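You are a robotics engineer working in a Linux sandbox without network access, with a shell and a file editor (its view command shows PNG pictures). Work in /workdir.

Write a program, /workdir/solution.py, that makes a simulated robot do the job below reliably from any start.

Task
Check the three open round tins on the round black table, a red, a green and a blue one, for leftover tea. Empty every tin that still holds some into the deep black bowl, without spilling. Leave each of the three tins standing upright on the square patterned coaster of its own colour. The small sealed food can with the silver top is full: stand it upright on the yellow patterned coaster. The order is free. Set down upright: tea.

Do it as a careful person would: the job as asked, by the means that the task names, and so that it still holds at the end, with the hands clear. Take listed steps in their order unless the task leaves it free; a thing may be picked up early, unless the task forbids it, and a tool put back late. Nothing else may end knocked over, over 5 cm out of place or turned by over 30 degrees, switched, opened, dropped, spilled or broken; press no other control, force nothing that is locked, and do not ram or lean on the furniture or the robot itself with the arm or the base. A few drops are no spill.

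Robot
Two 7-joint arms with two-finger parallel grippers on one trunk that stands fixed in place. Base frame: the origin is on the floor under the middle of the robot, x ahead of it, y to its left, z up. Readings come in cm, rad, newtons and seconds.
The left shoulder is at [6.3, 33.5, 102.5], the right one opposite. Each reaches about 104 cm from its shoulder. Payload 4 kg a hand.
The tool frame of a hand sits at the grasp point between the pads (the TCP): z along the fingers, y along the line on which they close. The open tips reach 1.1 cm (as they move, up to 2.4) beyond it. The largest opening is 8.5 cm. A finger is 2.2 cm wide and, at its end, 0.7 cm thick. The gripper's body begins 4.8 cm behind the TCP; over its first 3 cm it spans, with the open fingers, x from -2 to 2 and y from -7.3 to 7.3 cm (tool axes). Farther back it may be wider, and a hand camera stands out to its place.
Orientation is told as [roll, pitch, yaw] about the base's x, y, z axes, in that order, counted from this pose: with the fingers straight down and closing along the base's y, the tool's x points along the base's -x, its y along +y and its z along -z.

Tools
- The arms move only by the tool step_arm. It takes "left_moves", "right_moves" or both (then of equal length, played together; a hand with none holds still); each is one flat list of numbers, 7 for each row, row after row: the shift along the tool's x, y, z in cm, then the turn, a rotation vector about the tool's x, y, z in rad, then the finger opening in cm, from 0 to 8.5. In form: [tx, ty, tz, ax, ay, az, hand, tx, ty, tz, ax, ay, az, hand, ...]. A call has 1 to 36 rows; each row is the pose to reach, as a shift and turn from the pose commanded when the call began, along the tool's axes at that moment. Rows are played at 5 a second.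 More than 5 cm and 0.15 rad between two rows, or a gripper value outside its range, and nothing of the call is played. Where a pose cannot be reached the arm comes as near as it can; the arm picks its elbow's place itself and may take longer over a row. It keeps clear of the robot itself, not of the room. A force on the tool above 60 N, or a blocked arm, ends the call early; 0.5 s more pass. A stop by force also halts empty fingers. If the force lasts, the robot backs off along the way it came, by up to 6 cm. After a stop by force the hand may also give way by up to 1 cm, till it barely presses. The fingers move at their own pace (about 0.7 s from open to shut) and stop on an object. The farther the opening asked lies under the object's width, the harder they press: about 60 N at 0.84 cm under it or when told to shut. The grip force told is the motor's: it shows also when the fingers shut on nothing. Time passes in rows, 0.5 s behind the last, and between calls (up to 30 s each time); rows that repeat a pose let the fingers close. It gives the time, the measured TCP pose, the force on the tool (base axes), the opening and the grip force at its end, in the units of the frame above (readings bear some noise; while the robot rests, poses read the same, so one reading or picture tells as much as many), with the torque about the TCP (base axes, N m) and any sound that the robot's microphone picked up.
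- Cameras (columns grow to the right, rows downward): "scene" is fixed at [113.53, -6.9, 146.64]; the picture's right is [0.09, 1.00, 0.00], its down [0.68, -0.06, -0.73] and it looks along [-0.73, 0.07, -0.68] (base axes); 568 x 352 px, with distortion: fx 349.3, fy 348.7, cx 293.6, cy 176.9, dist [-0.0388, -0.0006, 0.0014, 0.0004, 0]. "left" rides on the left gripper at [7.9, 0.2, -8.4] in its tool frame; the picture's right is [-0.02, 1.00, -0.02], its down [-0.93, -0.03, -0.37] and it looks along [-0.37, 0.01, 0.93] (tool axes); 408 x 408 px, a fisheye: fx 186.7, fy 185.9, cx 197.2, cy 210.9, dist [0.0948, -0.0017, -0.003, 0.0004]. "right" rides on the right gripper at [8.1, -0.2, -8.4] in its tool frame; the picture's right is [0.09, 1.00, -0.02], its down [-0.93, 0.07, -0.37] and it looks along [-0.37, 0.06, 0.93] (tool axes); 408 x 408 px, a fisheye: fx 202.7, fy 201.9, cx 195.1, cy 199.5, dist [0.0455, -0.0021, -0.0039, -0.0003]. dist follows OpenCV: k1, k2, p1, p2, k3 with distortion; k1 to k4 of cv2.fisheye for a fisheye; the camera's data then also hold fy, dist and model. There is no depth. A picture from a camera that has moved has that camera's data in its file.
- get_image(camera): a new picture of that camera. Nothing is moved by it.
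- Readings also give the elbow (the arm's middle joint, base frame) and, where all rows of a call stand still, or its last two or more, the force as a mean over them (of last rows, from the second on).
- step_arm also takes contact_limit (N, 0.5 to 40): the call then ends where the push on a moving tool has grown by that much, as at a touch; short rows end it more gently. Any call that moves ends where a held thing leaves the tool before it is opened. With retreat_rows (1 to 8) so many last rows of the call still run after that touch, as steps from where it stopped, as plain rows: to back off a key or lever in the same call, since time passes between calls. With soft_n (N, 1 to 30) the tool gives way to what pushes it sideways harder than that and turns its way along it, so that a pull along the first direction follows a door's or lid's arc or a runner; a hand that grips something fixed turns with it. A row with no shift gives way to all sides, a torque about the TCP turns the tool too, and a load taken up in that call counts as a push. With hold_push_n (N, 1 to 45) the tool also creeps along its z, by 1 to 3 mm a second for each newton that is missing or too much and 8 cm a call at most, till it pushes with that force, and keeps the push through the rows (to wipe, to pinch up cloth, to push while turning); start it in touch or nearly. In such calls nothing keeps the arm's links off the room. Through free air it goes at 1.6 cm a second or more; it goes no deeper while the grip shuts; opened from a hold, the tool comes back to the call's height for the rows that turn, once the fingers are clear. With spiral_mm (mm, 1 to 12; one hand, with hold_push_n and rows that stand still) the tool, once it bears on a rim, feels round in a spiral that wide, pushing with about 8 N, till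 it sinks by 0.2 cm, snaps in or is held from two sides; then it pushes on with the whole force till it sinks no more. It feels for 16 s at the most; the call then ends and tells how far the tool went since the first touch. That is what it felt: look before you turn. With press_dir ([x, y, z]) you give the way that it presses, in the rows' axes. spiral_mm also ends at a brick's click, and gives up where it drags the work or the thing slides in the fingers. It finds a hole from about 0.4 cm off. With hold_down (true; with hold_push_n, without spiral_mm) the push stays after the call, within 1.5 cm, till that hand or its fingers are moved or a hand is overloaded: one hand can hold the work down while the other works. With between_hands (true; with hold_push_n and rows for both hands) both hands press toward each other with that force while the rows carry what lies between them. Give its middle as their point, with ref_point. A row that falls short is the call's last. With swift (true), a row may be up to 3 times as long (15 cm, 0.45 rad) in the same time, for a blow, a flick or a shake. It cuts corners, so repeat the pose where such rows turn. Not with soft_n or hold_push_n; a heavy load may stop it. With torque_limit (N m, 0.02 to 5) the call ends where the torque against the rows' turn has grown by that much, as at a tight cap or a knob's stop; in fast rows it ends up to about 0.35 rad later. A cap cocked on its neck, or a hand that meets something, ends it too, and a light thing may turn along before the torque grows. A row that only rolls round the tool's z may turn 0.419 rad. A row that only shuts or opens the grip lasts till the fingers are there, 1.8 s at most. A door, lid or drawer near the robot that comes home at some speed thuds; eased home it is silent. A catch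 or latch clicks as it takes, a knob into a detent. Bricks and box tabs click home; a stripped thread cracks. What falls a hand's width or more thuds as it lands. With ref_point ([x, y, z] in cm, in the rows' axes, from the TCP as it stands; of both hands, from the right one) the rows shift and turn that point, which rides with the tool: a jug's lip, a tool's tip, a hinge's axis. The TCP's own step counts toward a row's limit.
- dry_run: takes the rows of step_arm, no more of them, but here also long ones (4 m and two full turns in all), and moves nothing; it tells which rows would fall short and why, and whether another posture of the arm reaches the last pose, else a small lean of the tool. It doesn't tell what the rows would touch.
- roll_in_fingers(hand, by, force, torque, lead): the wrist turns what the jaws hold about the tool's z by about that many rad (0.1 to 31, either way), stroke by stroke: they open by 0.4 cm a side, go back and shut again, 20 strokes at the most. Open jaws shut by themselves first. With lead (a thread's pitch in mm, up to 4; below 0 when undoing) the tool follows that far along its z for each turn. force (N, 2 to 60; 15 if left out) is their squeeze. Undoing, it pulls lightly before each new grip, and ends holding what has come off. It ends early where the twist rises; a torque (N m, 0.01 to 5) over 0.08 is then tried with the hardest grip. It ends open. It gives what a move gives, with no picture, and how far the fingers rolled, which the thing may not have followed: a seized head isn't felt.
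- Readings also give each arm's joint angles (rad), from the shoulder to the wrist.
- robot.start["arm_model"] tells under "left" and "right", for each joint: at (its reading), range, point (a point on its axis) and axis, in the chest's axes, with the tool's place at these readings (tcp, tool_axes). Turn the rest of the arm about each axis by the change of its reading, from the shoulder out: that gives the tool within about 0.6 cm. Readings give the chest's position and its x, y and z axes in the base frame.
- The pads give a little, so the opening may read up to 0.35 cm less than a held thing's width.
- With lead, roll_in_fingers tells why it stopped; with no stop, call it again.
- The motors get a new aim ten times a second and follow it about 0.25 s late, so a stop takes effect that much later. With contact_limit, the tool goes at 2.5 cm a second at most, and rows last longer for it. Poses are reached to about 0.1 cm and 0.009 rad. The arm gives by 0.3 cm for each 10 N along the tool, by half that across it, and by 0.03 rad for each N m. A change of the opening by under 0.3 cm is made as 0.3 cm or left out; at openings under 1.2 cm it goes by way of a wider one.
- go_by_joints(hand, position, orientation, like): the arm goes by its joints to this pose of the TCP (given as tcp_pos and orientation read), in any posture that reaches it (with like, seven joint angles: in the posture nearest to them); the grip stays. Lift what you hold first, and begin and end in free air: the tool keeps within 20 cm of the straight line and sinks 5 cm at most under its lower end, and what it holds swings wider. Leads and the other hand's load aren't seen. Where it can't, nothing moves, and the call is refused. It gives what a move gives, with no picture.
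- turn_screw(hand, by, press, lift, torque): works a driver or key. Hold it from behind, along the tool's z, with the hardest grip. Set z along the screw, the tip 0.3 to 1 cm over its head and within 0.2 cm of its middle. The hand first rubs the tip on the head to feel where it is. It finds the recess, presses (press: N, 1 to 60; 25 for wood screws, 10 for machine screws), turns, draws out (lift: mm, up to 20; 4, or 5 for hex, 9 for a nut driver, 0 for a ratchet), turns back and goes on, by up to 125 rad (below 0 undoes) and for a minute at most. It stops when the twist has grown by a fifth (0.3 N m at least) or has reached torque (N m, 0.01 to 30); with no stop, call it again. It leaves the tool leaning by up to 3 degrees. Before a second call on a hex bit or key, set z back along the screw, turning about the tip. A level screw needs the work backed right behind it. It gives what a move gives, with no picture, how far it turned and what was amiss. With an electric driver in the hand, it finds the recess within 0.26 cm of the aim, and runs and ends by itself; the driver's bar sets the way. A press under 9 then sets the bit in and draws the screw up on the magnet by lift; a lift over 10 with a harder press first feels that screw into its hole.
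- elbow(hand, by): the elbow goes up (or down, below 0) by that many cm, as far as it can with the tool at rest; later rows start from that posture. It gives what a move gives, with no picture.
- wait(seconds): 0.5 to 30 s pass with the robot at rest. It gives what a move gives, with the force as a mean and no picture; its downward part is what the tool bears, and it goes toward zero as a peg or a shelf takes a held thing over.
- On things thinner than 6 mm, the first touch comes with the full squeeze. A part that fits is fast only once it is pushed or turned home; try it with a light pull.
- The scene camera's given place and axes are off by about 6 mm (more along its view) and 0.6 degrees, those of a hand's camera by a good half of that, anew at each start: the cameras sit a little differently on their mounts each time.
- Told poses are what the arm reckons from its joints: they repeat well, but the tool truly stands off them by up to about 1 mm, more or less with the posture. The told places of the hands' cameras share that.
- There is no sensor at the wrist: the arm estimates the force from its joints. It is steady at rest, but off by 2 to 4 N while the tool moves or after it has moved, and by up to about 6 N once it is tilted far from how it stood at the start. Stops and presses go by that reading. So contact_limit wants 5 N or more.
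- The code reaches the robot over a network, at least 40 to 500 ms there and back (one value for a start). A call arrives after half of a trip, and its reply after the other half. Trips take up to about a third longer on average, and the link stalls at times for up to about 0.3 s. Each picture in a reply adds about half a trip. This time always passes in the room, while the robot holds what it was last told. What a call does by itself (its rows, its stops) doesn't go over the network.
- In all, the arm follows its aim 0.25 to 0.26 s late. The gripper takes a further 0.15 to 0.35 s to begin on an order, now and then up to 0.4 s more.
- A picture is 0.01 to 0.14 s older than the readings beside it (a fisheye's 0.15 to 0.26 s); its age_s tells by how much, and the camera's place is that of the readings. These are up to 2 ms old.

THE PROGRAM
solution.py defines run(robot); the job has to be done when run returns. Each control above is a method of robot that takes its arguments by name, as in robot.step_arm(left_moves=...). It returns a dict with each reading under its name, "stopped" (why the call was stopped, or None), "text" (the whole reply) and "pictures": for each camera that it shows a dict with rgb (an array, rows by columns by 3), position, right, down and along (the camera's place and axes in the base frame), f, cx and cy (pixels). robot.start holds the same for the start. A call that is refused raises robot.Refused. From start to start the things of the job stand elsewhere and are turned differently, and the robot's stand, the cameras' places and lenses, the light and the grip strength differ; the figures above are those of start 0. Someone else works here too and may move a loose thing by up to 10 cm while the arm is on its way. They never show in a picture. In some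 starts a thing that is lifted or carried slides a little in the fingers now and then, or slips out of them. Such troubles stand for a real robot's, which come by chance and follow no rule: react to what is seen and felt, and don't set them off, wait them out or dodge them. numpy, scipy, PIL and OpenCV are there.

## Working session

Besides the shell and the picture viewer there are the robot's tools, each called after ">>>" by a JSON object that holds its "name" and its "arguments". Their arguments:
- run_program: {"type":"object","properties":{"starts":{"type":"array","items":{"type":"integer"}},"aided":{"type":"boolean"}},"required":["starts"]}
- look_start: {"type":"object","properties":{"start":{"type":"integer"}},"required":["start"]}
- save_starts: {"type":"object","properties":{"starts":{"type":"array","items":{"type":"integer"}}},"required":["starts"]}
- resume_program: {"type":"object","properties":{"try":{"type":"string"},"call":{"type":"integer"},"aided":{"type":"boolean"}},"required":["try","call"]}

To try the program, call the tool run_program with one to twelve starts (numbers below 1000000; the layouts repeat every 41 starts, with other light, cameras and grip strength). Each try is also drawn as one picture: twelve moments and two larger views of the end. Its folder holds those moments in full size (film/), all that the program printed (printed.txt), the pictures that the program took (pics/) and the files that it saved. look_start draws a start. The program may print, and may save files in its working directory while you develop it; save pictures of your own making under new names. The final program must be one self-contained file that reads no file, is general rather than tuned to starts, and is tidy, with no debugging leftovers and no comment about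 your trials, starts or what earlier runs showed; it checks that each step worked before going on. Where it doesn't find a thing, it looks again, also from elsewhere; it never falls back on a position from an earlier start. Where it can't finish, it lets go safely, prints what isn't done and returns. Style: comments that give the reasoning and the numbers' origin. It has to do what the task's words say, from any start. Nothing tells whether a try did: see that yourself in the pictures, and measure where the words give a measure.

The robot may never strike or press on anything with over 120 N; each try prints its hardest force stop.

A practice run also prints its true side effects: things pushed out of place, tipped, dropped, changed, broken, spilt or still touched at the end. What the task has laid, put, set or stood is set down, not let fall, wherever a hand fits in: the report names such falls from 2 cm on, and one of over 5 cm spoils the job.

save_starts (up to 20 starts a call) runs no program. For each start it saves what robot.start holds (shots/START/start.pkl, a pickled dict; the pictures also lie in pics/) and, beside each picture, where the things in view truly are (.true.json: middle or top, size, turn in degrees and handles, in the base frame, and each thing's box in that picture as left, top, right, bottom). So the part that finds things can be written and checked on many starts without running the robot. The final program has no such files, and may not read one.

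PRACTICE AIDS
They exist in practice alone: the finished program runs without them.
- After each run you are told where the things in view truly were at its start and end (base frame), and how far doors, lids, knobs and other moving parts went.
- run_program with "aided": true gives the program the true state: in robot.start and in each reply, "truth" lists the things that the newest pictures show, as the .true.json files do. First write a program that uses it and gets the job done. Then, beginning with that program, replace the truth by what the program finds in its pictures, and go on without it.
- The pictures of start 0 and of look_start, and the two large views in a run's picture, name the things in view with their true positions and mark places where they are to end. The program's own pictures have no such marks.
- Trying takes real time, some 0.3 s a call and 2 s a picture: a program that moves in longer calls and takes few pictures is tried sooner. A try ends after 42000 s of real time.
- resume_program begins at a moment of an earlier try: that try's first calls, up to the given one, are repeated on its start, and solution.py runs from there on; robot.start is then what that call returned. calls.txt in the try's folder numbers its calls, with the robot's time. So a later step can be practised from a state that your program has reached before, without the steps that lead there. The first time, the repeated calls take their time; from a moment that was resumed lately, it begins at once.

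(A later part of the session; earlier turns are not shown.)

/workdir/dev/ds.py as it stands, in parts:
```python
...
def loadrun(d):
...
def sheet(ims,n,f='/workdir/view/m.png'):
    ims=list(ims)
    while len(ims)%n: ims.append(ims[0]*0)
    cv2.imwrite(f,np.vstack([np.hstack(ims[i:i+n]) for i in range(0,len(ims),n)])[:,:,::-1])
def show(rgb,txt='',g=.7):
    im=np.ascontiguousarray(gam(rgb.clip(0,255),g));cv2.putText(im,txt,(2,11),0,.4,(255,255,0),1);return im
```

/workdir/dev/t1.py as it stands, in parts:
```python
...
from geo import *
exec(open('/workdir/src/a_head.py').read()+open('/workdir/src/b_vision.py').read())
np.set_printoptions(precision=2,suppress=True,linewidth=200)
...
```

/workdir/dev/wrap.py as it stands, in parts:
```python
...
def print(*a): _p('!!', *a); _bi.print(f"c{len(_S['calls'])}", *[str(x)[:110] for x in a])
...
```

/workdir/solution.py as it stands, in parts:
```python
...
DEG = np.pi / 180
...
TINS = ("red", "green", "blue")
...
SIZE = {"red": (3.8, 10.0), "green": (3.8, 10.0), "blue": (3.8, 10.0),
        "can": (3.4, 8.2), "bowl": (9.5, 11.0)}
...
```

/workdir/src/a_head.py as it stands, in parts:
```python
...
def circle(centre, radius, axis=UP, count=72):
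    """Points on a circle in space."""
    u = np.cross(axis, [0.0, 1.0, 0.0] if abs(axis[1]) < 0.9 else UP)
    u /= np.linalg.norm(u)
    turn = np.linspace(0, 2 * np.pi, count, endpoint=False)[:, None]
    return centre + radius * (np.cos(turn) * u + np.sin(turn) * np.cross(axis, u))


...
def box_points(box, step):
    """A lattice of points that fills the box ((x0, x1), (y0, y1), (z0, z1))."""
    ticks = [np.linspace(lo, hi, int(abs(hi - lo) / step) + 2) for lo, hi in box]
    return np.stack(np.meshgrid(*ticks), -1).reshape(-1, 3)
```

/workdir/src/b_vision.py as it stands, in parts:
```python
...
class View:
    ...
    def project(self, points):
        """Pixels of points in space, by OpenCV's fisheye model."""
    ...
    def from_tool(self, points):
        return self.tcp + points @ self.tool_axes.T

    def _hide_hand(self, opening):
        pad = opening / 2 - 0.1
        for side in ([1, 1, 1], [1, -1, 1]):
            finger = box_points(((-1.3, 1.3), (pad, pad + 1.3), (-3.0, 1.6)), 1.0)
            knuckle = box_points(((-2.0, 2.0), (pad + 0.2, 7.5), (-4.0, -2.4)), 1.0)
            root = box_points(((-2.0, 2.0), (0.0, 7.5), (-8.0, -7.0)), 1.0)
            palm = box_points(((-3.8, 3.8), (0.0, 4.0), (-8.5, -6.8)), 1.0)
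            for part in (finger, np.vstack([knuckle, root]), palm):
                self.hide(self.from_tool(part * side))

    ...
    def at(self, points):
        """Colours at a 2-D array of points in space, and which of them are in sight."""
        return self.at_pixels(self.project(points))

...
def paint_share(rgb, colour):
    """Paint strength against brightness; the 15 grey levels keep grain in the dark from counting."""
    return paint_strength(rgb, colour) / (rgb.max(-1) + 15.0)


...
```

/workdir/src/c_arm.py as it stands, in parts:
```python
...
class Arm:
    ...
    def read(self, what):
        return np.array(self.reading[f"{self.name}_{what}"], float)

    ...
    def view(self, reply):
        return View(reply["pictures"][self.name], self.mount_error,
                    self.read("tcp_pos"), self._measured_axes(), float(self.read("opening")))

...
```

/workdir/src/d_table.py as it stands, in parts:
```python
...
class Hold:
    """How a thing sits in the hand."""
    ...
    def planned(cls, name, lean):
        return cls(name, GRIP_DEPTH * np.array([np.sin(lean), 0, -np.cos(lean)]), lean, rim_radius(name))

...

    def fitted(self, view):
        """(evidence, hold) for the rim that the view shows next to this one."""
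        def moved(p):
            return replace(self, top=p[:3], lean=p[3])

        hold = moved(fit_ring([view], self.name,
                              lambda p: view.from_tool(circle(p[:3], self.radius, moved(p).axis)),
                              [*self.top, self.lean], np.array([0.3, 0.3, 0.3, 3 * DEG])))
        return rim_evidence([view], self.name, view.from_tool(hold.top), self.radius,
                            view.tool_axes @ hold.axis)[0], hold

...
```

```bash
        if name not in table.tops or name not in table.tea:
            self.locate(name)
        plan = self.approach(name)
        try:
            self.pick_up(plan)
            if plan.pour:
                self.pour(plan)
            self.put_on_coaster(plan)
        except Trouble:
            self.failed.append(plan)
            raise
        if not self.confirm(name):
            raise Trouble("it is not seen standing empty on its coaster")

    def recover(self):
        """After trouble, put back what the hand still holds, and get it open and clear."""
        arm = self.arm
        if self.hold:
            try:
                self.look()
            except Trouble:
                pass
        if self.hold:
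            if abs(arm.pose[4] - self.hold.lean) > 40 * DEG:
                arm.move(np.r_[arm.pose[:2], self.table.z + CARRY + 2, arm.pose[3], PEEK_LEAN], 1.0)
            top = np.r_[self.taken_from[:2], self.taken_from[2] + GRIP_DEPTH]
            self.set_down(self.hold.pose_for(top, self.taken_from[3]))
        if arm.opening != OPEN:
            arm.set_opening(OPEN)
        self.rise()

    def attempt(self, step, name):
        try:
            step(name)
            return True
        except (Trouble, self.robot.Refused) as trouble:
            print(f"Trouble with {LABEL[name]}: {trouble}")
            self.recover()
            return False

    def work(self):
        self.survey()
        for name in SIZE:
            if name in TINS or name not in self.table.tops:
                self.attempt(self.locate, name)
        for _ in range(4):
            for name in ORDER:
                if name not in self.done and any(self.attempt(self.handle, name) for _ in range(2)):
                    self.done.add(name)
            if self.done:
                view = self.look_down(self.table.middle)
                self.done = {name for name in ORDER if name in self.done
                             and (self.table.on_coaster(view, name) or self.confirm(name))}
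            if len(self.done) == len(ORDER):
                break
        self.travel(self.arm, self.arm.parking)


def run(robot):
    job = Job(robot)
    try:
        job.work()
    except (Trouble, robot.Refused) as trouble:
        print(f"Giving up: {trouble}")
    for name in ORDER:
        if name not in job.done:
            print(f"Not done: {LABEL[name]} is not on the {COASTER_OF[name]} coaster")
E
python3 - <<'E'
p='/workdir/src/a_head.py';s=open(p).read()
s=s.replace('''COASTER_OF =''','''LABEL = {"red": "the red tin", "green": "the green tin", "blue": "the blue tin",
         "can": "the food can", "bowl": "the bowl"}
COASTER_OF =''')
open(p,'w').write(s)
E
cat > dev/wrap.py <<'E'


# ---- development hooks
import pickle as _pk, sys as _sys, builtins as _bi, traceback as _tb
np.set_printoptions(precision=2, suppress=True, linewidth=200)
_NM = {'red': 'thyme tea caddy', 'green': 'green tea caddy', 'blue': 'black tea caddy', 'can': 'can of vegetables', 'bowl': 'deep bowl'}
_S = dict(truth=[], views=[], calls=[], job=None, name=None, t=0, out=[])
def _p(*a): _S['out'].append(' '.join(str(x) for x in (f"c{len(_S['calls'])} v{len(_S['views'])-1} t{_S['t']:.0f}", *a)))
def print(*a): _p('!!', *a); _bi.print(f"c{len(_S['calls'])}", *[str(x)[:110] for x in a])
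class _Rb:
    def __init__(s, r): s.r = r; s.start = r.start; s.Refused = r.Refused
    def __getattr__(s, n):
        def f(**k):
            try: o = getattr(s.r, n)(**k)
            except s.Refused as e:
                _p('REFUSED', n, e); raise
            if o.get('truth'): _S['truth'] = o['truth']
            if 'time_s' in o: _S['t'] = o['time_s']
            _S['calls'].append((n, {a: b for a, b in k.items() if 'moves' not in a}, {a: b for a, b in o.items() if a != 'pictures'}))
            ex = [l for l in o['text'].split('\n') if not l.startswith(('left', 'right', 'chest', 'time_s', 'taken', 'every row')) or 'short' in l]
            if ex and 'by as much as was asked' not in ''.join(ex) or len(ex) > 1: _p('CALL', n, ex)
            return o
        return f
def _tr(name):
    t = [t for t in _S['truth'] if t['name'] == _NM.get(name)]
    return t[0] if t else None
def _hook(cls, name):
    def deco(f):
        old = getattr(cls, name); setattr(cls, name, lambda *a, **k: f(old, *a, **k))
    return deco
@_hook(Arm, 'view')
def _(old, self, reply):
    v = old(self, reply)
    f = _sys._getframe(1); st = []
    while f and len(st) < 6:
        if f.f_code.co_name[0] not in '<_' and f.f_code.co_name != 'look': st.append(f.f_code.co_name)
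        f = f.f_back
    h = _S['job'].hold
    _S['views'].append(dict(pic=v.picture, hand=self.name, tcp=v.tcp, axes=v.tool_axes, opening=float(self.read('opening')), cmd=self.opening, truth=reply.get('truth'), stack=['look'] + st, name=_S['name'], call=len(_S['calls']), pose=self.pose.copy(), hold=h and dict(vars(h))))
    return v
@_hook(Job, 'work')
def _(old, self): _S['job'] = self; return old(self)
@_hook(Job, 'attempt')
def _(old, self, step, name): _S['name'] = name; return old(self, step, name)
@_hook(Job, 'pick_up')
def _(old, self, plan):
    _p('PLAN', plan.name, plan.pour, plan.arm.name, np.array([plan.lean, plan.pick_turn, plan.put_turn]) / DEG); return old(self, plan)
@_hook(Arm, 'feel')
def _(old, self, goal, *a):
    r = old(self, goal, *a); _p('feel', r, round(self.pose[2] - goal[2], 2), self.read('force')); return r
@_hook(Hold, 'as_seen')
def _(old, self, v):
    h = old(self, v); t = _tr(self.name)
    c = v.from_tool(h.top - h.axis * SIZE[h.name][1] / 2)
    _p('hold', h.name, 'UNCLEAR' if h is self else '', f'depth {h.top @ h.axis:.2f} ahead {h.top @ h.ahead:.2f} y {h.top[1]:.2f} lean {h.lean / DEG:.1f} ev {h.fitted(v)[0]:.2f} tilt {np.arccos((v.tool_axes @ h.axis)[2]) / DEG:.1f}', *(('true', t['tilt'], 'err', c - t['centre']) if t else ()))
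    return h
@_hook(Table, 'see')
def _(old, self, view, name, *a):
    was = self.tops.get(name); r = old(self, view, name, *a); t = _tr(name)
    e = self.tops[name] - np.r_[t['centre'][:2], t['foot_top_z'][1]] if t and r else np.zeros(3)
    jump = apart(was, self.tops[name]) if was is not None else 0
    if name == _S['name'] or not r or apart(e, [0, 0]) > .5 or jump > .7: _p('see', name, e if r else 'NOT', f'jump {jump:.1f}' + ' JUMP' * (jump > 1), self.tea.get(name))
    return r
@_hook(Table, 'on_coaster')
def _(old, self, view, name):
    r = old(self, view, name); _p('on_coaster', name, r); _S['coasters'] = dict(self.coasters), dict(self.coaster_turns); return r
@_hook(Table, 'calibrate')
def _(old, self, arms, views):
    z0 = self.z; r = old(self, arms, views)
    _S['cal'] = dict(z=self.z, middle=self.middle, radius=self.radius, err={a.name: a.mount_error.copy() for a in arms})
    _p('cal z', z0, round(self.z, 2), (_tr('bowl') or {}).get('foot_top_z'), self.middle, self.radius, [a.mount_error * [1, 1, 1, 57, 57, 57] for a in arms])
    return r
_run = run
def run(robot):
    try: _run(_Rb(robot))
    except Exception:
        _p(_tb.format_exc()); raise
    finally:
        C = [c[2] for c in _S['calls'] if 'left_elbow' in c[2]]
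        if C and 'cal' in _S: _p('left elbow max rel', round(max(c['left_elbow'][1] for c in C) - _S['cal']['middle'][1], 1), 'views', len(_S['views']))
        for v in _S['views']:
            v['pic'] = dict(v['pic']); v['png'] = cv2.imencode('.png', v['pic'].pop('rgb'))[1]
        _pk.dump({k: _S.get(k) for k in ('views', 'calls', 'cal', 'coasters')}, open('log.pkl', 'wb'))
        open('debug.txt', 'w').write('\n'.join(_S['out']) + '\n')
E
cat > dev/t8.py <<'E'
exec(open('/workdir/dev/ds.py').read())
rng=np.random.default_rng(0);R={}
for d in sys.argv[1:]:
    tb,vs,L=loadrun(d)
    for k,v in enumerate(vs):
        n=v.r['name']
        if v.r['cmd']>8 or v.r['opening']<6 or n not in v.T or v.r['pose'][4]<-.3: continue
        h0=Hold.planned(n,v.r['pose'][4]) if not v.r.get('hold') else Hold(**v.r['hold'])
        t0=time.time();e,h=h0.fitted(v)
        c=lambda h:np.linalg.norm(v.from_tool(h.top-h.axis*SIZE[n][1]/2)-v.T[n]['centre'])
        a=rng.uniform(-20,20)*DEG
        hp=Hold.planned(n,h0.lean+a);hp.top=hp.top+hp.axis*rng.uniform(0,1.8)+hp.ahead*rng.uniform(-.7,.7)
        h2=hp.as_seen(v)
        R.setdefault(n,[]).append((e,c(h),abs(h.lean-h0.lean)/DEG,c(h2),abs(h2.lean-h0.lean)/DEG,h2 is hp,time.time()-t0))
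        if c(h2)>.6: print(d,k,n,R[n][-1])
for n,A in R.items(): print(n,len(A));print(np.percentile(np.array(A,float),[0,50,95,100],axis=0))
E
python3 dev/t8.py runs/005_* runs/004_start2
```

```text
runs/005_start10 14 can (np.float64(0.5639498070424988), np.float64(0.34067431937756965), np.float64(2.2477137747442026), np.float64(1.5223218466264017), np.float64(21.41913949027036), False, 0.9059970378875732)
runs/005_start11 14 can (np.float64(0.1277114214287518), np.float64(0.42002368902007386), np.float64(4.635199970917676), np.float64(2.088422614669353), np.float64(37.19408816142419), False, 0.8159480094909668)
runs/005_start11 15 can (np.float64(0.10883243206475529), np.float64(0.4274637334231528), np.float64(4.902866182490063), np.float64(2.1198600941261443), np.float64(40.67859186141491), False, 0.8506722450256348)
runs/005_start11 17 can (np.float64(0.21140645161290322), np.float64(0.3482077134445852), np.float64(0.7070782317505079), np.float64(1.6009391013086862), np.float64(18.866059164580545), False, 0.9149074554443359)
runs/005_start11 18 can (np.float64(0.19940999999999998), np.float64(0.41893659638712466), np.float64(4.419943711684181), np.float64(2.152276634394704), np.float64(24.20523579821183), False, 0.8768596649169922)
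runs/005_start11 22 blue (np.float64(0.7000000000000001), np.float64(0.15150096106524766), np.float64(1.5339429028730733), np.float64(1.4280754245515026), np.float64(17.09067529678439), False, 0.9127240180969238)
runs/005_start11 23 blue (np.float64(0.7000000000000001), np.float64(0.16148811255470868), np.float64(1.818257096809442), np.float64(1.683604203231255), np.float64(27.494566206023254), False, 0.9335157871246338)
runs/005_start11 24 blue (np.float64(0.6666666666666666), np.float64(0.12602458804027003), np.float64(1.4440653472849958), np.float64(1.7573968400058215), np.float64(27.82506371252211), False, 0.9158966541290283)
runs/005_start11 25 blue (np.float64(0.6129032258064516), np.float64(0.27228079440451175), np.float64(0.2260095841765557), np.float64(1.070038278244493), np.float64(7.931064528910358), False, 0.0619659423828125)
runs/005_start11 26 blue (np.float64(0.7000000000000001), np.float64(0.3319686202400369), np.float64(1.0836698952466866), np.float64(1.3673916083820583), np.float64(9.5813423795349), False, 0.055531978607177734)
runs/005_start11 30 green (np.float64(0.6896551724137931), np.float64(0.25800522986804186), np.float64(0.44719213228325233), np.float64(1.969340265542075), np.float64(35.334846698195605), False, 0.9184238910675049)
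runs/005_start11 32 green (np.float64(0.6333333333333333), np.float64(0.3514137209950589), np.float64(3.693358792020984), np.float64(0.7459343051033106), np.float64(5.597426790883891), False, 0.05167198181152344)
runs/005_start11 33 green (np.float64(0.53125), np.float64(0.8821664507587148), np.float64(8.647657641311783), np.float64(2.093115231058859), np.float64(40.948099283259644), False, 0.9569993019104004)
runs/005_start11 35 green (np.float64(0.411764705882353), np.float64(1.022568445284099), np.float64(9.25525689228191), np.float64(1.9175921430703635), np.float64(16.639386256704608), True, 0.9568617343902588)
runs/005_start11 36 green (np.float64(0.6129032258064516), np.float64(0.285580424389662), np.float64(1.916911936258308), np.float64(0.9977450813329631), np.float64(3.106960010821818), False, 0.9411523342132568)
runs/005_start11 41 red (np.float64(0.6857142857142857), np.float64(0.2728538407240803), np.float64(0.6237070097681398), np.float64(0.8406550397283922), np.float64(11.284643025332608), False, 0.047551870346069336)
runs/005_start11 42 red (np.float64(0.6969696969696969), np.float64(0.04945874489227513), np.float64(0.8247694302089592), np.float64(1.4140432257882452), np.float64(28.679064369768525), False, 0.9373481273651123)
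runs/005_start11 43 red (np.float64(0.6666666666666667), np.float64(0.20409743063403682), np.float64(2.1998828212739316), np.float64(1.5534904621386971), np.float64(32.12806453990067), False, 0.903235912322998)
runs/005_start11 44 red (np.float64(0.6969696969696969), np.float64(0.13734701709022082), np.float64(0.3617622754516311), np.float64(1.3397165153439123), np.float64(25.103127730425225), False, 0.9020180702209473)
runs/005_start11 46 red (np.float64(0.676470588235294), np.float64(0.3024972904623507), np.float64(4.230624862505856), np.float64(1.151832600893751), np.float64(19.62216322258359), False, 0.9304208755493164)
runs/005_start11 47 red (np.float64(0.7058823529411764), np.float64(0.296398931637706), np.float64(4.1377410356113495), np.float64(1.3386188443411964), np.float64(1.1175661634059464), False, 0.06315469741821289)
runs/005_start11 48 red (np.float64(0.676470588235294), np.float64(0.25782130437325707), np.float64(1.0276204552307466), np.float64(1.1996287788701268), np.float64(15.24895463989304), False, 0.9430220127105713)
runs/005_start16 14 can (np.float64(0.032934472934472936), np.float64(0.12662962841504666), np.float64(0.511808605473064), np.float64(0.7558272611261931), np.float64(17.95774699751061), True, 0.8615632057189941)
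runs/005_start16 15 can (np.float64(0.15417862330392887), np.float64(0.1682668594736746), np.float64(0.385141091161296), np.float64(1.1181284313892368), np.float64(0.1030921804952424), True, 0.854205846786499)
runs/005_start16 16 can (np.float64(0.08999772733011792), np.float64(0.4755508489377843), np.float64(0.3189886968570233), np.float64(1.3405203046746532), np.float64(3.413766025773167), True, 0.8927803039550781)
runs/005_start16 18 can (np.float64(0.05794238683127573), np.float64(0.09885579614173522), np.float64(0.23266322802826359), np.float64(1.9768973621344712), np.float64(17.096957144982394), True, 0.861771821975708)
runs/005_start16 22 blue (np.float64(0.6562500000000001), np.float64(0.3996541915694905), np.float64(2.2169043494476943), np.float64(2.563342132284437), np.float64(44.037654542621425), False, 0.9081172943115234)
runs/005_start16 23 blue (np.float64(0.5806451612903225), np.float64(0.47066915717227203), np.float64(0.07374903073518302), np.float64(1.155092666789601), np.float64(9.228507978441538), False, 0.8646399974822998)
runs/005_start16 24 blue (np.float64(0.5625), np.float64(0.4050039854738503), np.float64(4.101133835277959), np.float64(1.322602851488309), np.float64(13.74848508262945), False, 0.044417381286621094)
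runs/005_start16 25 blue (np.float64(0.53125), np.float64(0.37993112876771984), np.float64(2.8618228680416404), np.float64(2.2722180809773804), np.float64(38.62597450601184), False, 0.8435590267181396)
runs/005_start16 26 blue (np.float64(0.5757575757575758), np.float64(0.5285081874033583), np.float64(0.026862618654618767), np.float64(2.166472925123003), np.float64(35.14302784354446), False, 0.8687772750854492)
runs/005_start16 30 green (np.float64(0.7000000000000001), np.float64(0.15996723983703479), np.float64(1.712842213082036), np.float64(0.9305415480850756), np.float64(3.242760334268288), False, 0.848618745803833)
runs/005_start16 31 green (np.float64(0.6875000000000001), np.float64(0.1882216604707863), np.float64(0.7241981777610191), np.float64(1.287551376946402), np.float64(10.933326203115428), False, 0.8338315486907959)
runs/005_start16 32 green (np.float64(0.6875000000000001), np.float64(0.20936201357620754), np.float64(1.9742225891250638), np.float64(1.9916553109741337), np.float64(40.6701498045646), False, 0.8781611919403076)
runs/005_start16 33 green (np.float64(0.7000000000000001), np.float64(0.14151639700364516), np.float64(3.3966647764199585), np.float64(1.4794713565873268), np.float64(17.35670013103701), True, 0.8770720958709717)
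runs/005_start17 15 can (np.float64(0.3029204046573774), np.float64(0.644390634804822), np.float64(4.474186162885377), np.float64(0.843190089451462), np.float64(15.524732826367195), True, 0.833768367767334)
runs/005_start17 16 can (np.float64(0.25988187601536517), np.float64(0.612818320981047), np.float64(1.8747310749016077), np.float64(1.139402964860467), np.float64(8.466769719696895), True, 0.8191788196563721)
runs/005_start17 17 can (np.float64(0.23937608407305377), np.float64(0.346270751365938), np.float64(0.2991807376089554), np.float64(1.1008885111573512), np.float64(12.388431036511108), True, 0.797996997833252)
runs/005_start17 18 can (np.float64(0.29429371542057686), np.float64(0.6468712257691213), np.float64(2.5804131498166343), np.float64(1.2659334033270417), np.float64(10.01715947027705), False, 0.7978041172027588)
runs/005_start18 14 can (np.float64(0.12003968253968254), np.float64(0.07468015222545799), np.float64(0.8522523464202783), np.float64(0.6904197827866059), np.float64(18.36310570789769), True, 0.8038439750671387)
runs/005_start18 15 can (np.float64(0.13697182029363986), np.float64(0.07451973619522138), np.float64(0.7571458872489297), np.float64(1.6464244174381855), np.float64(3.756968064526731), True, 0.7977166175842285)
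runs/005_start18 16 can (np.float64(0.04999489847974696), np.float64(0.36981778168666474), np.float64(0.4848892402772728), np.float64(1.6833113223783065), np.float64(3.7395865300749334), True, 0.7744183540344238)
runs/005_start18 17 can (np.float64(0.044137931034482755), np.float64(0.17381433529994852), np.float64(2.7094684074514572), np.float64(0.7707679835860445), np.float64(12.908251207260076), True, 0.8322594165802002)
runs/005_start18 22 blue (np.float64(0.7000000000000001), np.float64(0.2970403273726294), np.float64(1.8652399484536564), np.float64(1.6574761464351482), np.float64(30.139583738453126), False, 0.8324487209320068)
runs/005_start18 23 blue (np.float64(0.6969696969696969), np.float64(0.37495795235415946), np.float64(0.38521535166295745), np.float64(1.5360510759002617), np.float64(26.506410870289656), False, 0.8362715244293213)
runs/005_start18 24 blue (np.float64(0.6774193548387096), np.float64(0.5828162846398486), np.float64(7.45578761407339), np.float64(0.864076567107319), np.float64(17.62143393598646), True, 0.8639166355133057)
runs/005_start18 25 blue (np.float64(0.6562500000000001), np.float64(0.1494307738747024), np.float64(2.1919430747471655), np.float64(1.7214954403050573), np.float64(27.180169648538744), False, 0.8458418846130371)
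runs/005_start18 30 green (np.float64(0.6060606060606061), np.float64(0.4133535305286171), np.float64(1.1713339878084967), np.float64(1.6510936315751055), np.float64(16.17288313012934), False, 0.051342010498046875)
runs/005_start18 31 green (np.float64(0.6060606060606061), np.float64(0.38315162846445844), np.float64(1.1091118459887555), np.float64(1.4685360179416327), np.float64(17.13166171288779), False, 0.05473518371582031)
runs/005_start18 32 green (np.float64(0.5625), np.float64(0.2993717498493146), np.float64(4.711020431418868), np.float64(2.6908929156312675), np.float64(41.99871769088863), False, 0.8182313442230225)
runs/005_start18 33 green (np.float64(0.5625), np.float64(0.45217608906425577), np.float64(6.146757904413853), np.float64(1.5500189242741493), np.float64(18.33654527111808), True, 0.8615529537200928)
runs/005_start18 35 green (np.float64(0.2647058823529412), np.float64(0.23184904687073918), np.float64(2.351337050313685), np.float64(1.3824839272000307), np.float64(14.765240577384896), False, 0.8703057765960693)
runs/005_start18 36 green (np.float64(0.29411764705882354), np.float64(0.3485407765375094), np.float64(0.2688548111492488), np.float64(1.288322103525272), np.float64(8.09716226270717), False, 0.05684781074523926)
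runs/005_start18 37 green (np.float64(0.5625), np.float64(0.3139632354587715), np.float64(5.0238857472704685), np.float64(2.136167941573093), np.float64(28.82220890022771), False, 0.8851161003112793)
runs/005_start18 42 red (np.float64(0.6666666666666666), np.float64(0.5514007160426614), np.float64(2.5082049495872933), np.float64(1.97512053975727), np.float64(24.582688995844435), False, 0.8957126140594482)
runs/005_start18 43 red (np.float64(0.76), np.float64(0.27990711702104687), np.float64(0.4041140725796555), np.float64(1.2222666324573452), np.float64(1.064148625603096), False, 0.8704068660736084)
runs/005_start18 44 red (np.float64(0.8), np.float64(0.2563053789309032), np.float64(0.8797608729462729), np.float64(2.057496879467669), np.float64(35.7339754612617), False, 0.8623416423797607)
runs/005_start18 46 red (np.float64(0.5806451612903225), np.float64(0.6361228015743037), np.float64(6.6318613911762165), np.float64(1.0583455718959989), np.float64(12.499691370888604), True, 0.8514227867126465)
runs/005_start18 47 red (np.float64(0.6666666666666666), np.float64(0.5932755368961355), np.float64(2.21275776017025), np.float64(2.075374267362669), np.float64(35.466300199992844), False, 0.8173096179962158)
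runs/005_start18 48 red (np.float64(0.5), np.float64(0.6192961147308252), np.float64(2.1326552635034783), np.float64(1.1913536852918998), np.float64(13.716438200427145), False, 0.8333923816680908)
runs/005_start3 14 can (np.float64(0.6186700225480761), np.float64(0.2929795040240032), np.float64(2.9589917899780573), np.float64(2.713924186082243), np.float64(11.261370460666221), False, 0.776055097579956)
runs/005_start3 15 can (np.float64(0.6289872815071754), np.float64(0.35788931437339777), np.float64(2.8184624546836203), np.float64(2.8106935152451182), np.float64(12.92675181680245), False, 0.8060424327850342)
runs/005_start3 16 can (np.float64(0.6467913872093523), np.float64(0.32229998977026786), np.float64(2.3000620153128573), np.float64(2.053953152151512), np.float64(30.868089606263176), False, 0.7877781391143799)
runs/005_start3 17 can (np.float64(0.6304872969596002), np.float64(0.24715488481551637), np.float64(3.333942645349053), np.float64(2.2056627969761315), np.float64(35.061028098077216), False, 0.8379290103912354)
runs/005_start3 18 can (np.float64(0.5855595882667937), np.float64(0.2848097777229662), np.float64(2.3933516278974563), np.float64(1.9898340256041989), np.float64(6.350706057458309), False, 0.8377890586853027)
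runs/005_start3 22 blue (np.float64(0.8484848484848485), np.float64(0.2618248709458175), np.float64(1.7755876915074142), np.float64(0.7529388717549887), np.float64(5.407160737648998), False, 0.04687666893005371)
runs/005_start3 23 blue (np.float64(0.8125), np.float64(0.2799783153670893), np.float64(1.6860333257619116), np.float64(2.204333928547209), np.float64(47.85388684620127), False, 0.8830587863922119)
runs/005_start3 24 blue (np.float64(0.71875), np.float64(0.1670046099293744), np.float64(1.0640453251396638), np.float64(0.9486749882524568), np.float64(13.114612027773841), False, 0.8734509944915771)
runs/005_start3 25 blue (np.float64(0.59375), np.float64(0.1356218842262573), np.float64(0.4823462817008284), np.float64(0.6340031900456565), np.float64(6.082171868508278), False, 0.8613476753234863)
runs/005_start3 26 blue (np.float64(0.6875000000000001), np.float64(0.17640386843003805), np.float64(1.5850493250546982), np.float64(2.1994630343852384), np.float64(42.0760660968506), False, 0.873464822769165)
runs/005_start3 31 green (np.float64(0.6774193548387096), np.float64(0.3383591495689345), np.float64(1.6705231519595254), np.float64(0.9361388482576327), np.float64(7.410621931753405), False, 0.8476219177246094)
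runs/005_start3 32 green (np.float64(0.23333333333333334), np.float64(0.3422956103393103), np.float64(0.3776246070113665), np.float64(1.9754292667383826), np.float64(18.423979706421708), False, 0.8687632083892822)
runs/005_start3 35 green (np.float64(0.9333333333333333), np.float64(0.23250605075650774), np.float64(0.18955968934175552), np.float64(3.569028216555443), np.float64(53.74631961065608), False, 0.889061689376831)
runs/005_start3 36 green (np.float64(0.6451612903225806), np.float64(0.15608783996417036), np.float64(0.02421973204464456), np.float64(0.8311882816433672), np.float64(6.055641383658707), False, 0.8870301246643066)
runs/005_start3 41 red (np.float64(0.6969696969696969), np.float64(0.11248770358307235), np.float64(0.8513712809997472), np.float64(1.6563346556754404), np.float64(25.609190065260893), False, 0.8871638774871826)
runs/005_start3 42 red (np.float64(0.6875000000000001), np.float64(0.3968853855684671), np.float64(3.7825254461333584), np.float64(0.8582640350826072), np.float64(10.385260328486886), False, 0.8670046329498291)
runs/005_start3 43 red (np.float64(0.6774193548387096), np.float64(0.2819942496982426), np.float64(3.0592354950614213), np.float64(2.2570107255377216), np.float64(10.653235076798214), False, 0.9200351238250732)
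runs/005_start3 44 red (np.float64(0.6363636363636365), np.float64(0.4359617951968602), np.float64(4.38987865519579), np.float64(2.1272023453169138), np.float64(10.148702585714844), False, 0.05008864402770996)
runs/005_start3 46 red (np.float64(0.5806451612903225), np.float64(0.3956128645286996), np.float64(5.840514737865146), np.float64(2.22212436832252), np.float64(34.22148418047208), False, 0.8878004550933838)
runs/005_start3 47 red (np.float64(0.6129032258064516), np.float64(0.2623357277724956), np.float64(4.475152966750878), np.float64(2.3977760489920272), np.float64(47.62004065508948), False, 0.8901402950286865)
runs/005_start3 48 red (np.float64(0.5), np.float64(0.34766840280265837), np.float64(3.649512771331493), np.float64(2.4014799866125305), np.float64(37.895544052136295), False, 0.9100878238677979)
runs/005_start5 14 can (np.float64(0.07737128665584105), np.float64(0.10617462450509964), np.float64(0.7194380214493006), np.float64(0.7846485691766864), np.float64(16.55350670692651), True, 0.8482973575592041)
runs/005_start5 17 can (np.float64(0.059455096939958686), np.float64(0.08272039945048525), np.float64(0.6192698144447362), np.float64(0.8660809144733487), np.float64(17.050359464087762), True, 0.8267238140106201)
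runs/005_start5 18 can (np.float64(0.2159384973294118), np.float64(0.08405015283383566), np.float64(0.9880214838264342), np.float64(1.0940729117886978), np.float64(3.0505022811821045), True, 0.8246669769287109)
runs/004_start2 14 can (np.float64(0.7318880836342516), np.float64(0.3563861055910375), np.float64(2.0151425104311627), np.float64(1.4367181064741712), np.float64(3.0832752014126554), False, 0.8272805213928223)
runs/004_start2 15 can (np.float64(0.5824372759856631), np.float64(0.3815591933915409), np.float64(2.304015070099706), np.float64(2.394203087588112), np.float64(40.57326984517889), False, 0.8293955326080322)
runs/004_start2 16 can (np.float64(0.3483625), np.float64(0.3886951761994778), np.float64(1.8518191557365093), np.float64(1.510346021078272), np.float64(3.054474715965919), False, 0.832935094833374)
runs/004_start2 17 can (np.float64(0.19329057347036696), np.float64(0.4296863255026968), np.float64(2.3281549352655113), np.float64(1.744904198530505), np.float64(1.2864189389737684), True, 0.8398478031158447)
runs/004_start2 22 blue (np.float64(0.5454545454545455), np.float64(0.48199852983035524), np.float64(0.464201188768489), np.float64(1.6434631340337293), np.float64(17.912582863214972), False, 0.8734006881713867)
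runs/004_start2 23 blue (np.float64(0.5625), np.float64(0.46166683437055334), np.float64(2.8965068889984598), np.float64(1.5738074621303233), np.float64(16.676931235440286), False, 0.8774642944335938)
runs/004_start2 24 blue (np.float64(0.5666666666666667), np.float64(0.42216880113625066), np.float64(4.600696003077413), np.float64(1.2757089698522883), np.float64(10.612685644819987), False, 0.8845267295837402)
runs/004_start2 25 blue (np.float64(0.5454545454545455), np.float64(0.4031869315411235), np.float64(2.3222393605153933), np.float64(2.126503322115532), np.float64(32.68093907179331), False, 0.8549578189849854)
runs/004_start2 26 blue (np.float64(0.3939393939393939), np.float64(0.36669504174149314), np.float64(1.3099698523623), np.float64(2.5177279359445675), np.float64(36.53458231083948), False, 0.8958210945129395)
runs/004_start2 31 green (np.float64(0.676470588235294), np.float64(0.3611113885629515), np.float64(3.7826660619456227), np.float64(1.1916438968336953), np.float64(20.85849640789654), False, 0.054546356201171875)
runs/004_start2 32 green (np.float64(0.676470588235294), np.float64(0.3556434804226503), np.float64(1.8631373794049122), np.float64(0.9539284077809594), np.float64(13.092117877624249), False, 0.8977320194244385)
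runs/004_start2 33 green (np.float64(0.676470588235294), np.float64(0.3555385442410369), np.float64(1.3225204701374018), np.float64(1.0589961670745265), np.float64(11.606476492062635), False, 0.0459902286529541)
can 37
[[ 0.03  0.05  0.23  0.14  0.1   0.    0.77]
 [ 0.19  0.35  1.97  1.27 12.91  1.    0.83]
 [ 0.63  0.62  4.51  2.46 37.87  1.    0.9 ]
 [ 0.73  0.65  4.9   2.81 40.68  1.    0.91]]
blue 25
[[ 0.39  0.13  0.03  0.53  5.41  0.    0.04]
 [ 0.66  0.33  1.69  1.57 17.91  0.    0.86]
 [ 0.79  0.52  4.5   2.47 43.65  0.    0.92]
 [ 0.85  0.58  7.46  2.56 47.85  1.    0.93]]
green 30
[[ 0.23  0.14  0.02  0.31  1.18  0.    0.05]
 [ 0.65  0.33  1.72  1.24 12.35  0.    0.87]
 [ 0.74  0.69  7.52  2.44 41.53  1.    0.96]
 [ 0.93  1.02  9.26  3.57 53.75  1.    0.96]]
red 21
[[ 0.5   0.05  0.32  0.3   1.06  0.    0.04]
 [ 0.68  0.28  2.21  1.41 19.62  0.    0.89]
 [ 0.8   0.62  5.84  2.4  37.9   0.    0.94]
 [ 0.93  0.64  6.63  2.4  47.62  1.    0.94]]
```

```bash
cd /workdir && cat > dev/s2.py <<'E'
exec(open('/workdir/dev/ds.py').read())
ims=[]
for d,k in (('005_start11',15),('005_start16',16),('005_start3',16),('005_start18',35),('005_start16',24),('005_start3',46)):
    tb,vs,L=loadrun('runs/'+d);v=vs[k];n=v.r['name'];h=Hold.planned(n,v.r['pose'][4])
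    im=cv2.resize(show(v.rgb),None,fx=1.5,fy=1.5)
    cs,_=cv2.findContours(cv2.resize(v.free,None,fx=1.5,fy=1.5),cv2.RETR_LIST,cv2.CHAIN_APPROX_SIMPLE);cv2.drawContours(im,cs,-1,(255,0,255),1)
    for q in v.project(v.from_tool(circle(h.top,h.radius,h.axis,24))): cv2.circle(im,tuple((q*1.5+.25).round().astype(int)),1,(0,255,255),-1)
    ims.append(im[190:,50:-50])
sheet(ims,3)
E
python3 dev/s2.py
```

```text
(no output)
```

View /workdir/view/m.png

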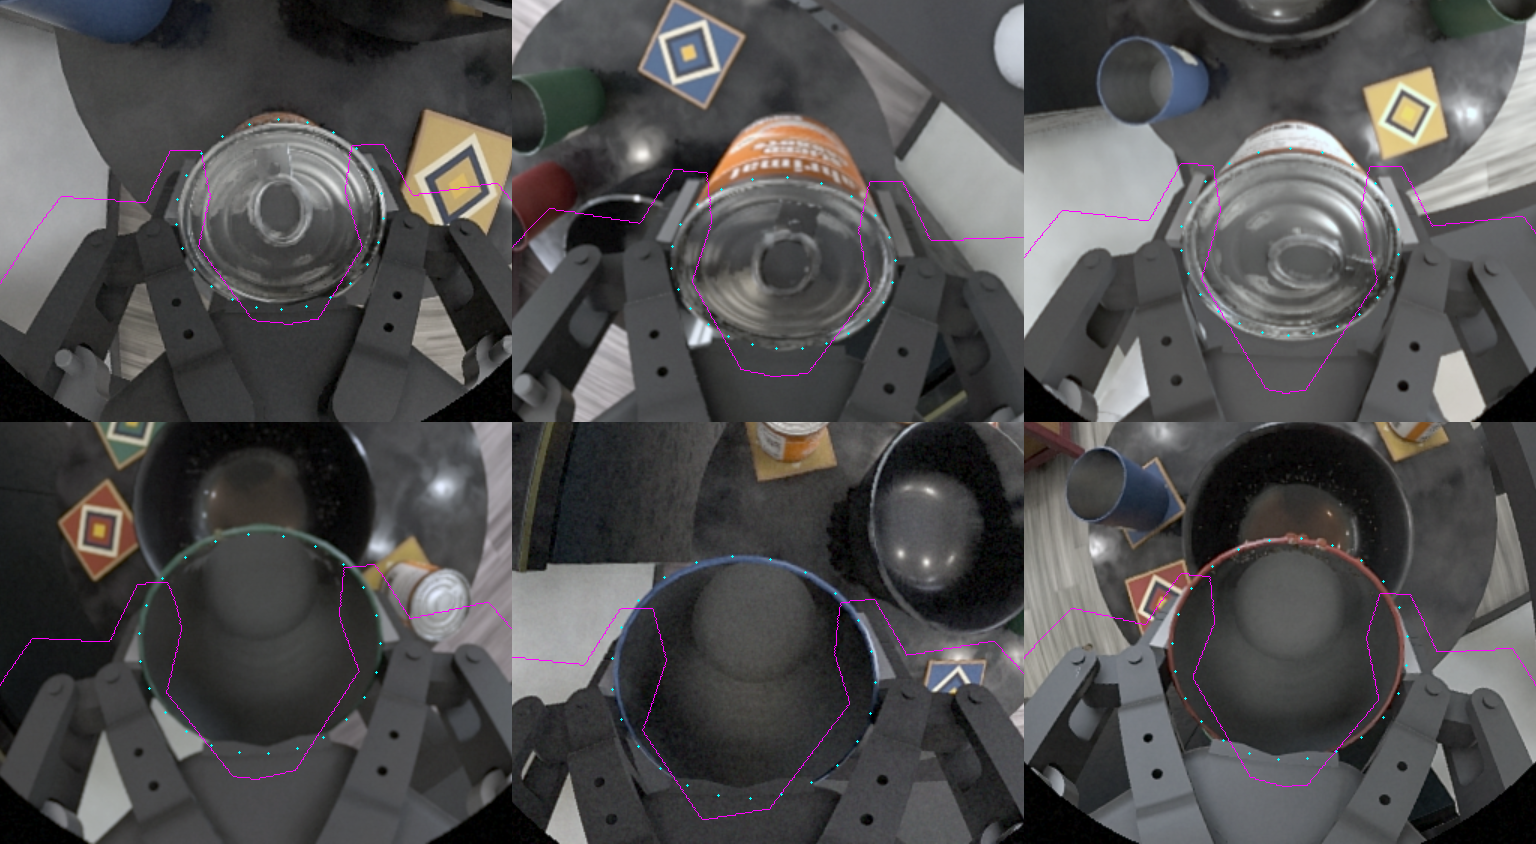

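```bash
cd /workdir && python3 - <<'E'
p='src/b_vision.py';s=open(p).read()
s=s.replace("(0.0, 4.0), (-8.5, -6.8)), 1.0)","(0.0, 4.0), (-8.5, -6.1)), 1.0)")
open(p,'w').write(s)
p='src/d_table.py';s=open(p).read()
a=s.index('    def fitted')
s=s[:a]+'''    def _rim_marks(self, view, tops):
        """For each of these places of the top, how well each point of the rim is marked (-1..1)."""
        turn = np.linspace(-125, 125, 40)[:, None] * DEG        # the palm hides the rest
        outward = np.cos(turn) * self.ahead + np.sin(turn) * [0, 1, 0]

        def colours(offset):
            return view.at(view.from_tool(tops[:, None] + (self.radius + offset) * outward))[0]

        if self.name in TINS:       # painted rim, bare inside
            return np.tanh((paint_share(colours(0), self.name) - paint_share(colours(-0.25), self.name)) / 0.2)
        # The can's bright seam ends against the dark fingers, the table or its own label.
        return np.tanh(np.log((colours(-0.05).min(-1) + 10) / (colours(0.2).min(-1) + 10)))

    def as_seen(self, view):
        """The hold as the view shows it, or this one if the view is unclear."""
        top = self.top
        for box, step in ((((-1.4, 1.4), (-0.5, 0.5), (-2.4, 0.9)), 0.12), (((-0.12, 0.12),) * 3, 0.03)):
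            tops = top + box_points(box, step) @ [self.ahead, [0, 1, 0], self.axis]
            marks = self._rim_marks(view, tops).mean(1)
            top = tops[marks.argmax()]
        self.mark = marks.max()
        return replace(self, top=top) if marks.max() > 0.2 else self


'''
open(p,'w').write(s)
E
cat > dev/t8.py <<'E'
exec(open('/workdir/dev/ds.py').read())
rng=np.random.default_rng(0);R={};N={}
for d in sys.argv[1:]:
    tb,vs,L=loadrun(d)
    for k,v in enumerate(vs):
        n=v.r['name']
        if v.r['cmd']>8 and n and v.tcp[2]>tb.z+20 and n!='bowl':
            h=Hold.planned(n,v.r['pose'][4]);h.as_seen(v);N.setdefault(n,[]).append(h.mark)
        if v.r['cmd']>8 or v.r['opening']<6 or n not in v.T or v.r['pose'][4]<-.3: continue
        h0=Hold.planned(n,v.r['pose'][4] if not v.r.get('hold') else v.r['hold']['lean'])
        t0=time.time()
        hp=copy(h0);hp.top=hp.top+hp.axis*rng.uniform(0,1.8)+hp.ahead*rng.uniform(-.7,.7)
        h=hp.as_seen(v)
        e=(v.from_tool(h.top-h.axis*SIZE[n][1]/2)-v.T[n]['centre'])@v.tool_axes
        R.setdefault(n,[]).append((hp.mark,e@h.ahead,e[1],e@h.axis,time.time()-t0))
for n,A in R.items(): print(n,len(A),'absent',np.percentile(N[n],[50,90,100]));print(np.percentile(np.array(A,float),[0,5,50,95,100],axis=0))
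E
python3 dev/t8.py runs/005_* runs/004_start2; python3 dev/s2.py
```

```text
can 37 absent [0.22 0.26 0.26]
[[ 0.32 -0.61 -0.19 -0.98  0.06]
 [ 0.33 -0.53 -0.15 -0.92  0.06]
 [ 0.46  0.    0.05 -0.02  0.06]
 [ 0.68  0.58  0.1   0.45  0.06]
 [ 0.75  0.7   0.12  0.49  0.06]]
blue 25 absent [0.18 0.24 0.31]
[[ 0.83 -0.18 -0.06 -0.19  0.06]
 [ 0.84 -0.17 -0.04 -0.16  0.06]
 [ 0.86 -0.1   0.01 -0.1   0.06]
 [ 0.9  -0.05  0.08  0.14  0.06]
 [ 0.91 -0.04  0.12  0.14  0.07]]
green 30 absent [0.18 0.26 0.33]
[[ 0.53 -0.21 -0.11 -0.36  0.06]
 [ 0.54 -0.2  -0.08 -0.29  0.06]
 [ 0.59 -0.08  0.05 -0.09  0.06]
 [ 0.72  0.14  0.17  0.2   0.06]
 [ 0.74  0.17  0.17  0.25  0.07]]
red 21 absent [0.16 0.2  0.24]
[[ 0.89 -0.17 -0.17 -0.24  0.06]
 [ 0.89 -0.14 -0.16 -0.24  0.06]
 [ 0.93 -0.05  0.   -0.03  0.06]
 [ 0.97  0.03  0.09  0.1   0.07]
 [ 0.97  0.04  0.11  0.12  0.07]]
```

```bash
cd /workdir && cat > dev/s3.py <<'E'
exec(open('/workdir/dev/ds.py').read())
ims=[]
for d in sys.argv[1:]:
    tb,vs,L=loadrun(d)
    c=[v for v in vs if v.r['name']=='can' and v.r['cmd']<8 and v.r['opening']>6]
    if not c: continue
    v=c[len(c)//2];n='can';h=Hold.planned(n,v.r['pose'][4]).as_seen(v)
    im=cv2.resize(show(v.rgb),None,fx=2,fy=2)
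    P=v.project(v.from_tool(circle(h.top,h.radius,h.axis,24)))
    for q in P: cv2.circle(im,tuple((q*2+.5).round().astype(int)),1,(0,255,255),-1)
    ims.append(cv2.getRectSubPix(im,(390,340),tuple(P.mean(0)*2-[0,20])))
sheet(ims,4)
E
python3 dev/s3.py runs/005_* runs/004_start2
```

```text
(no output)
```

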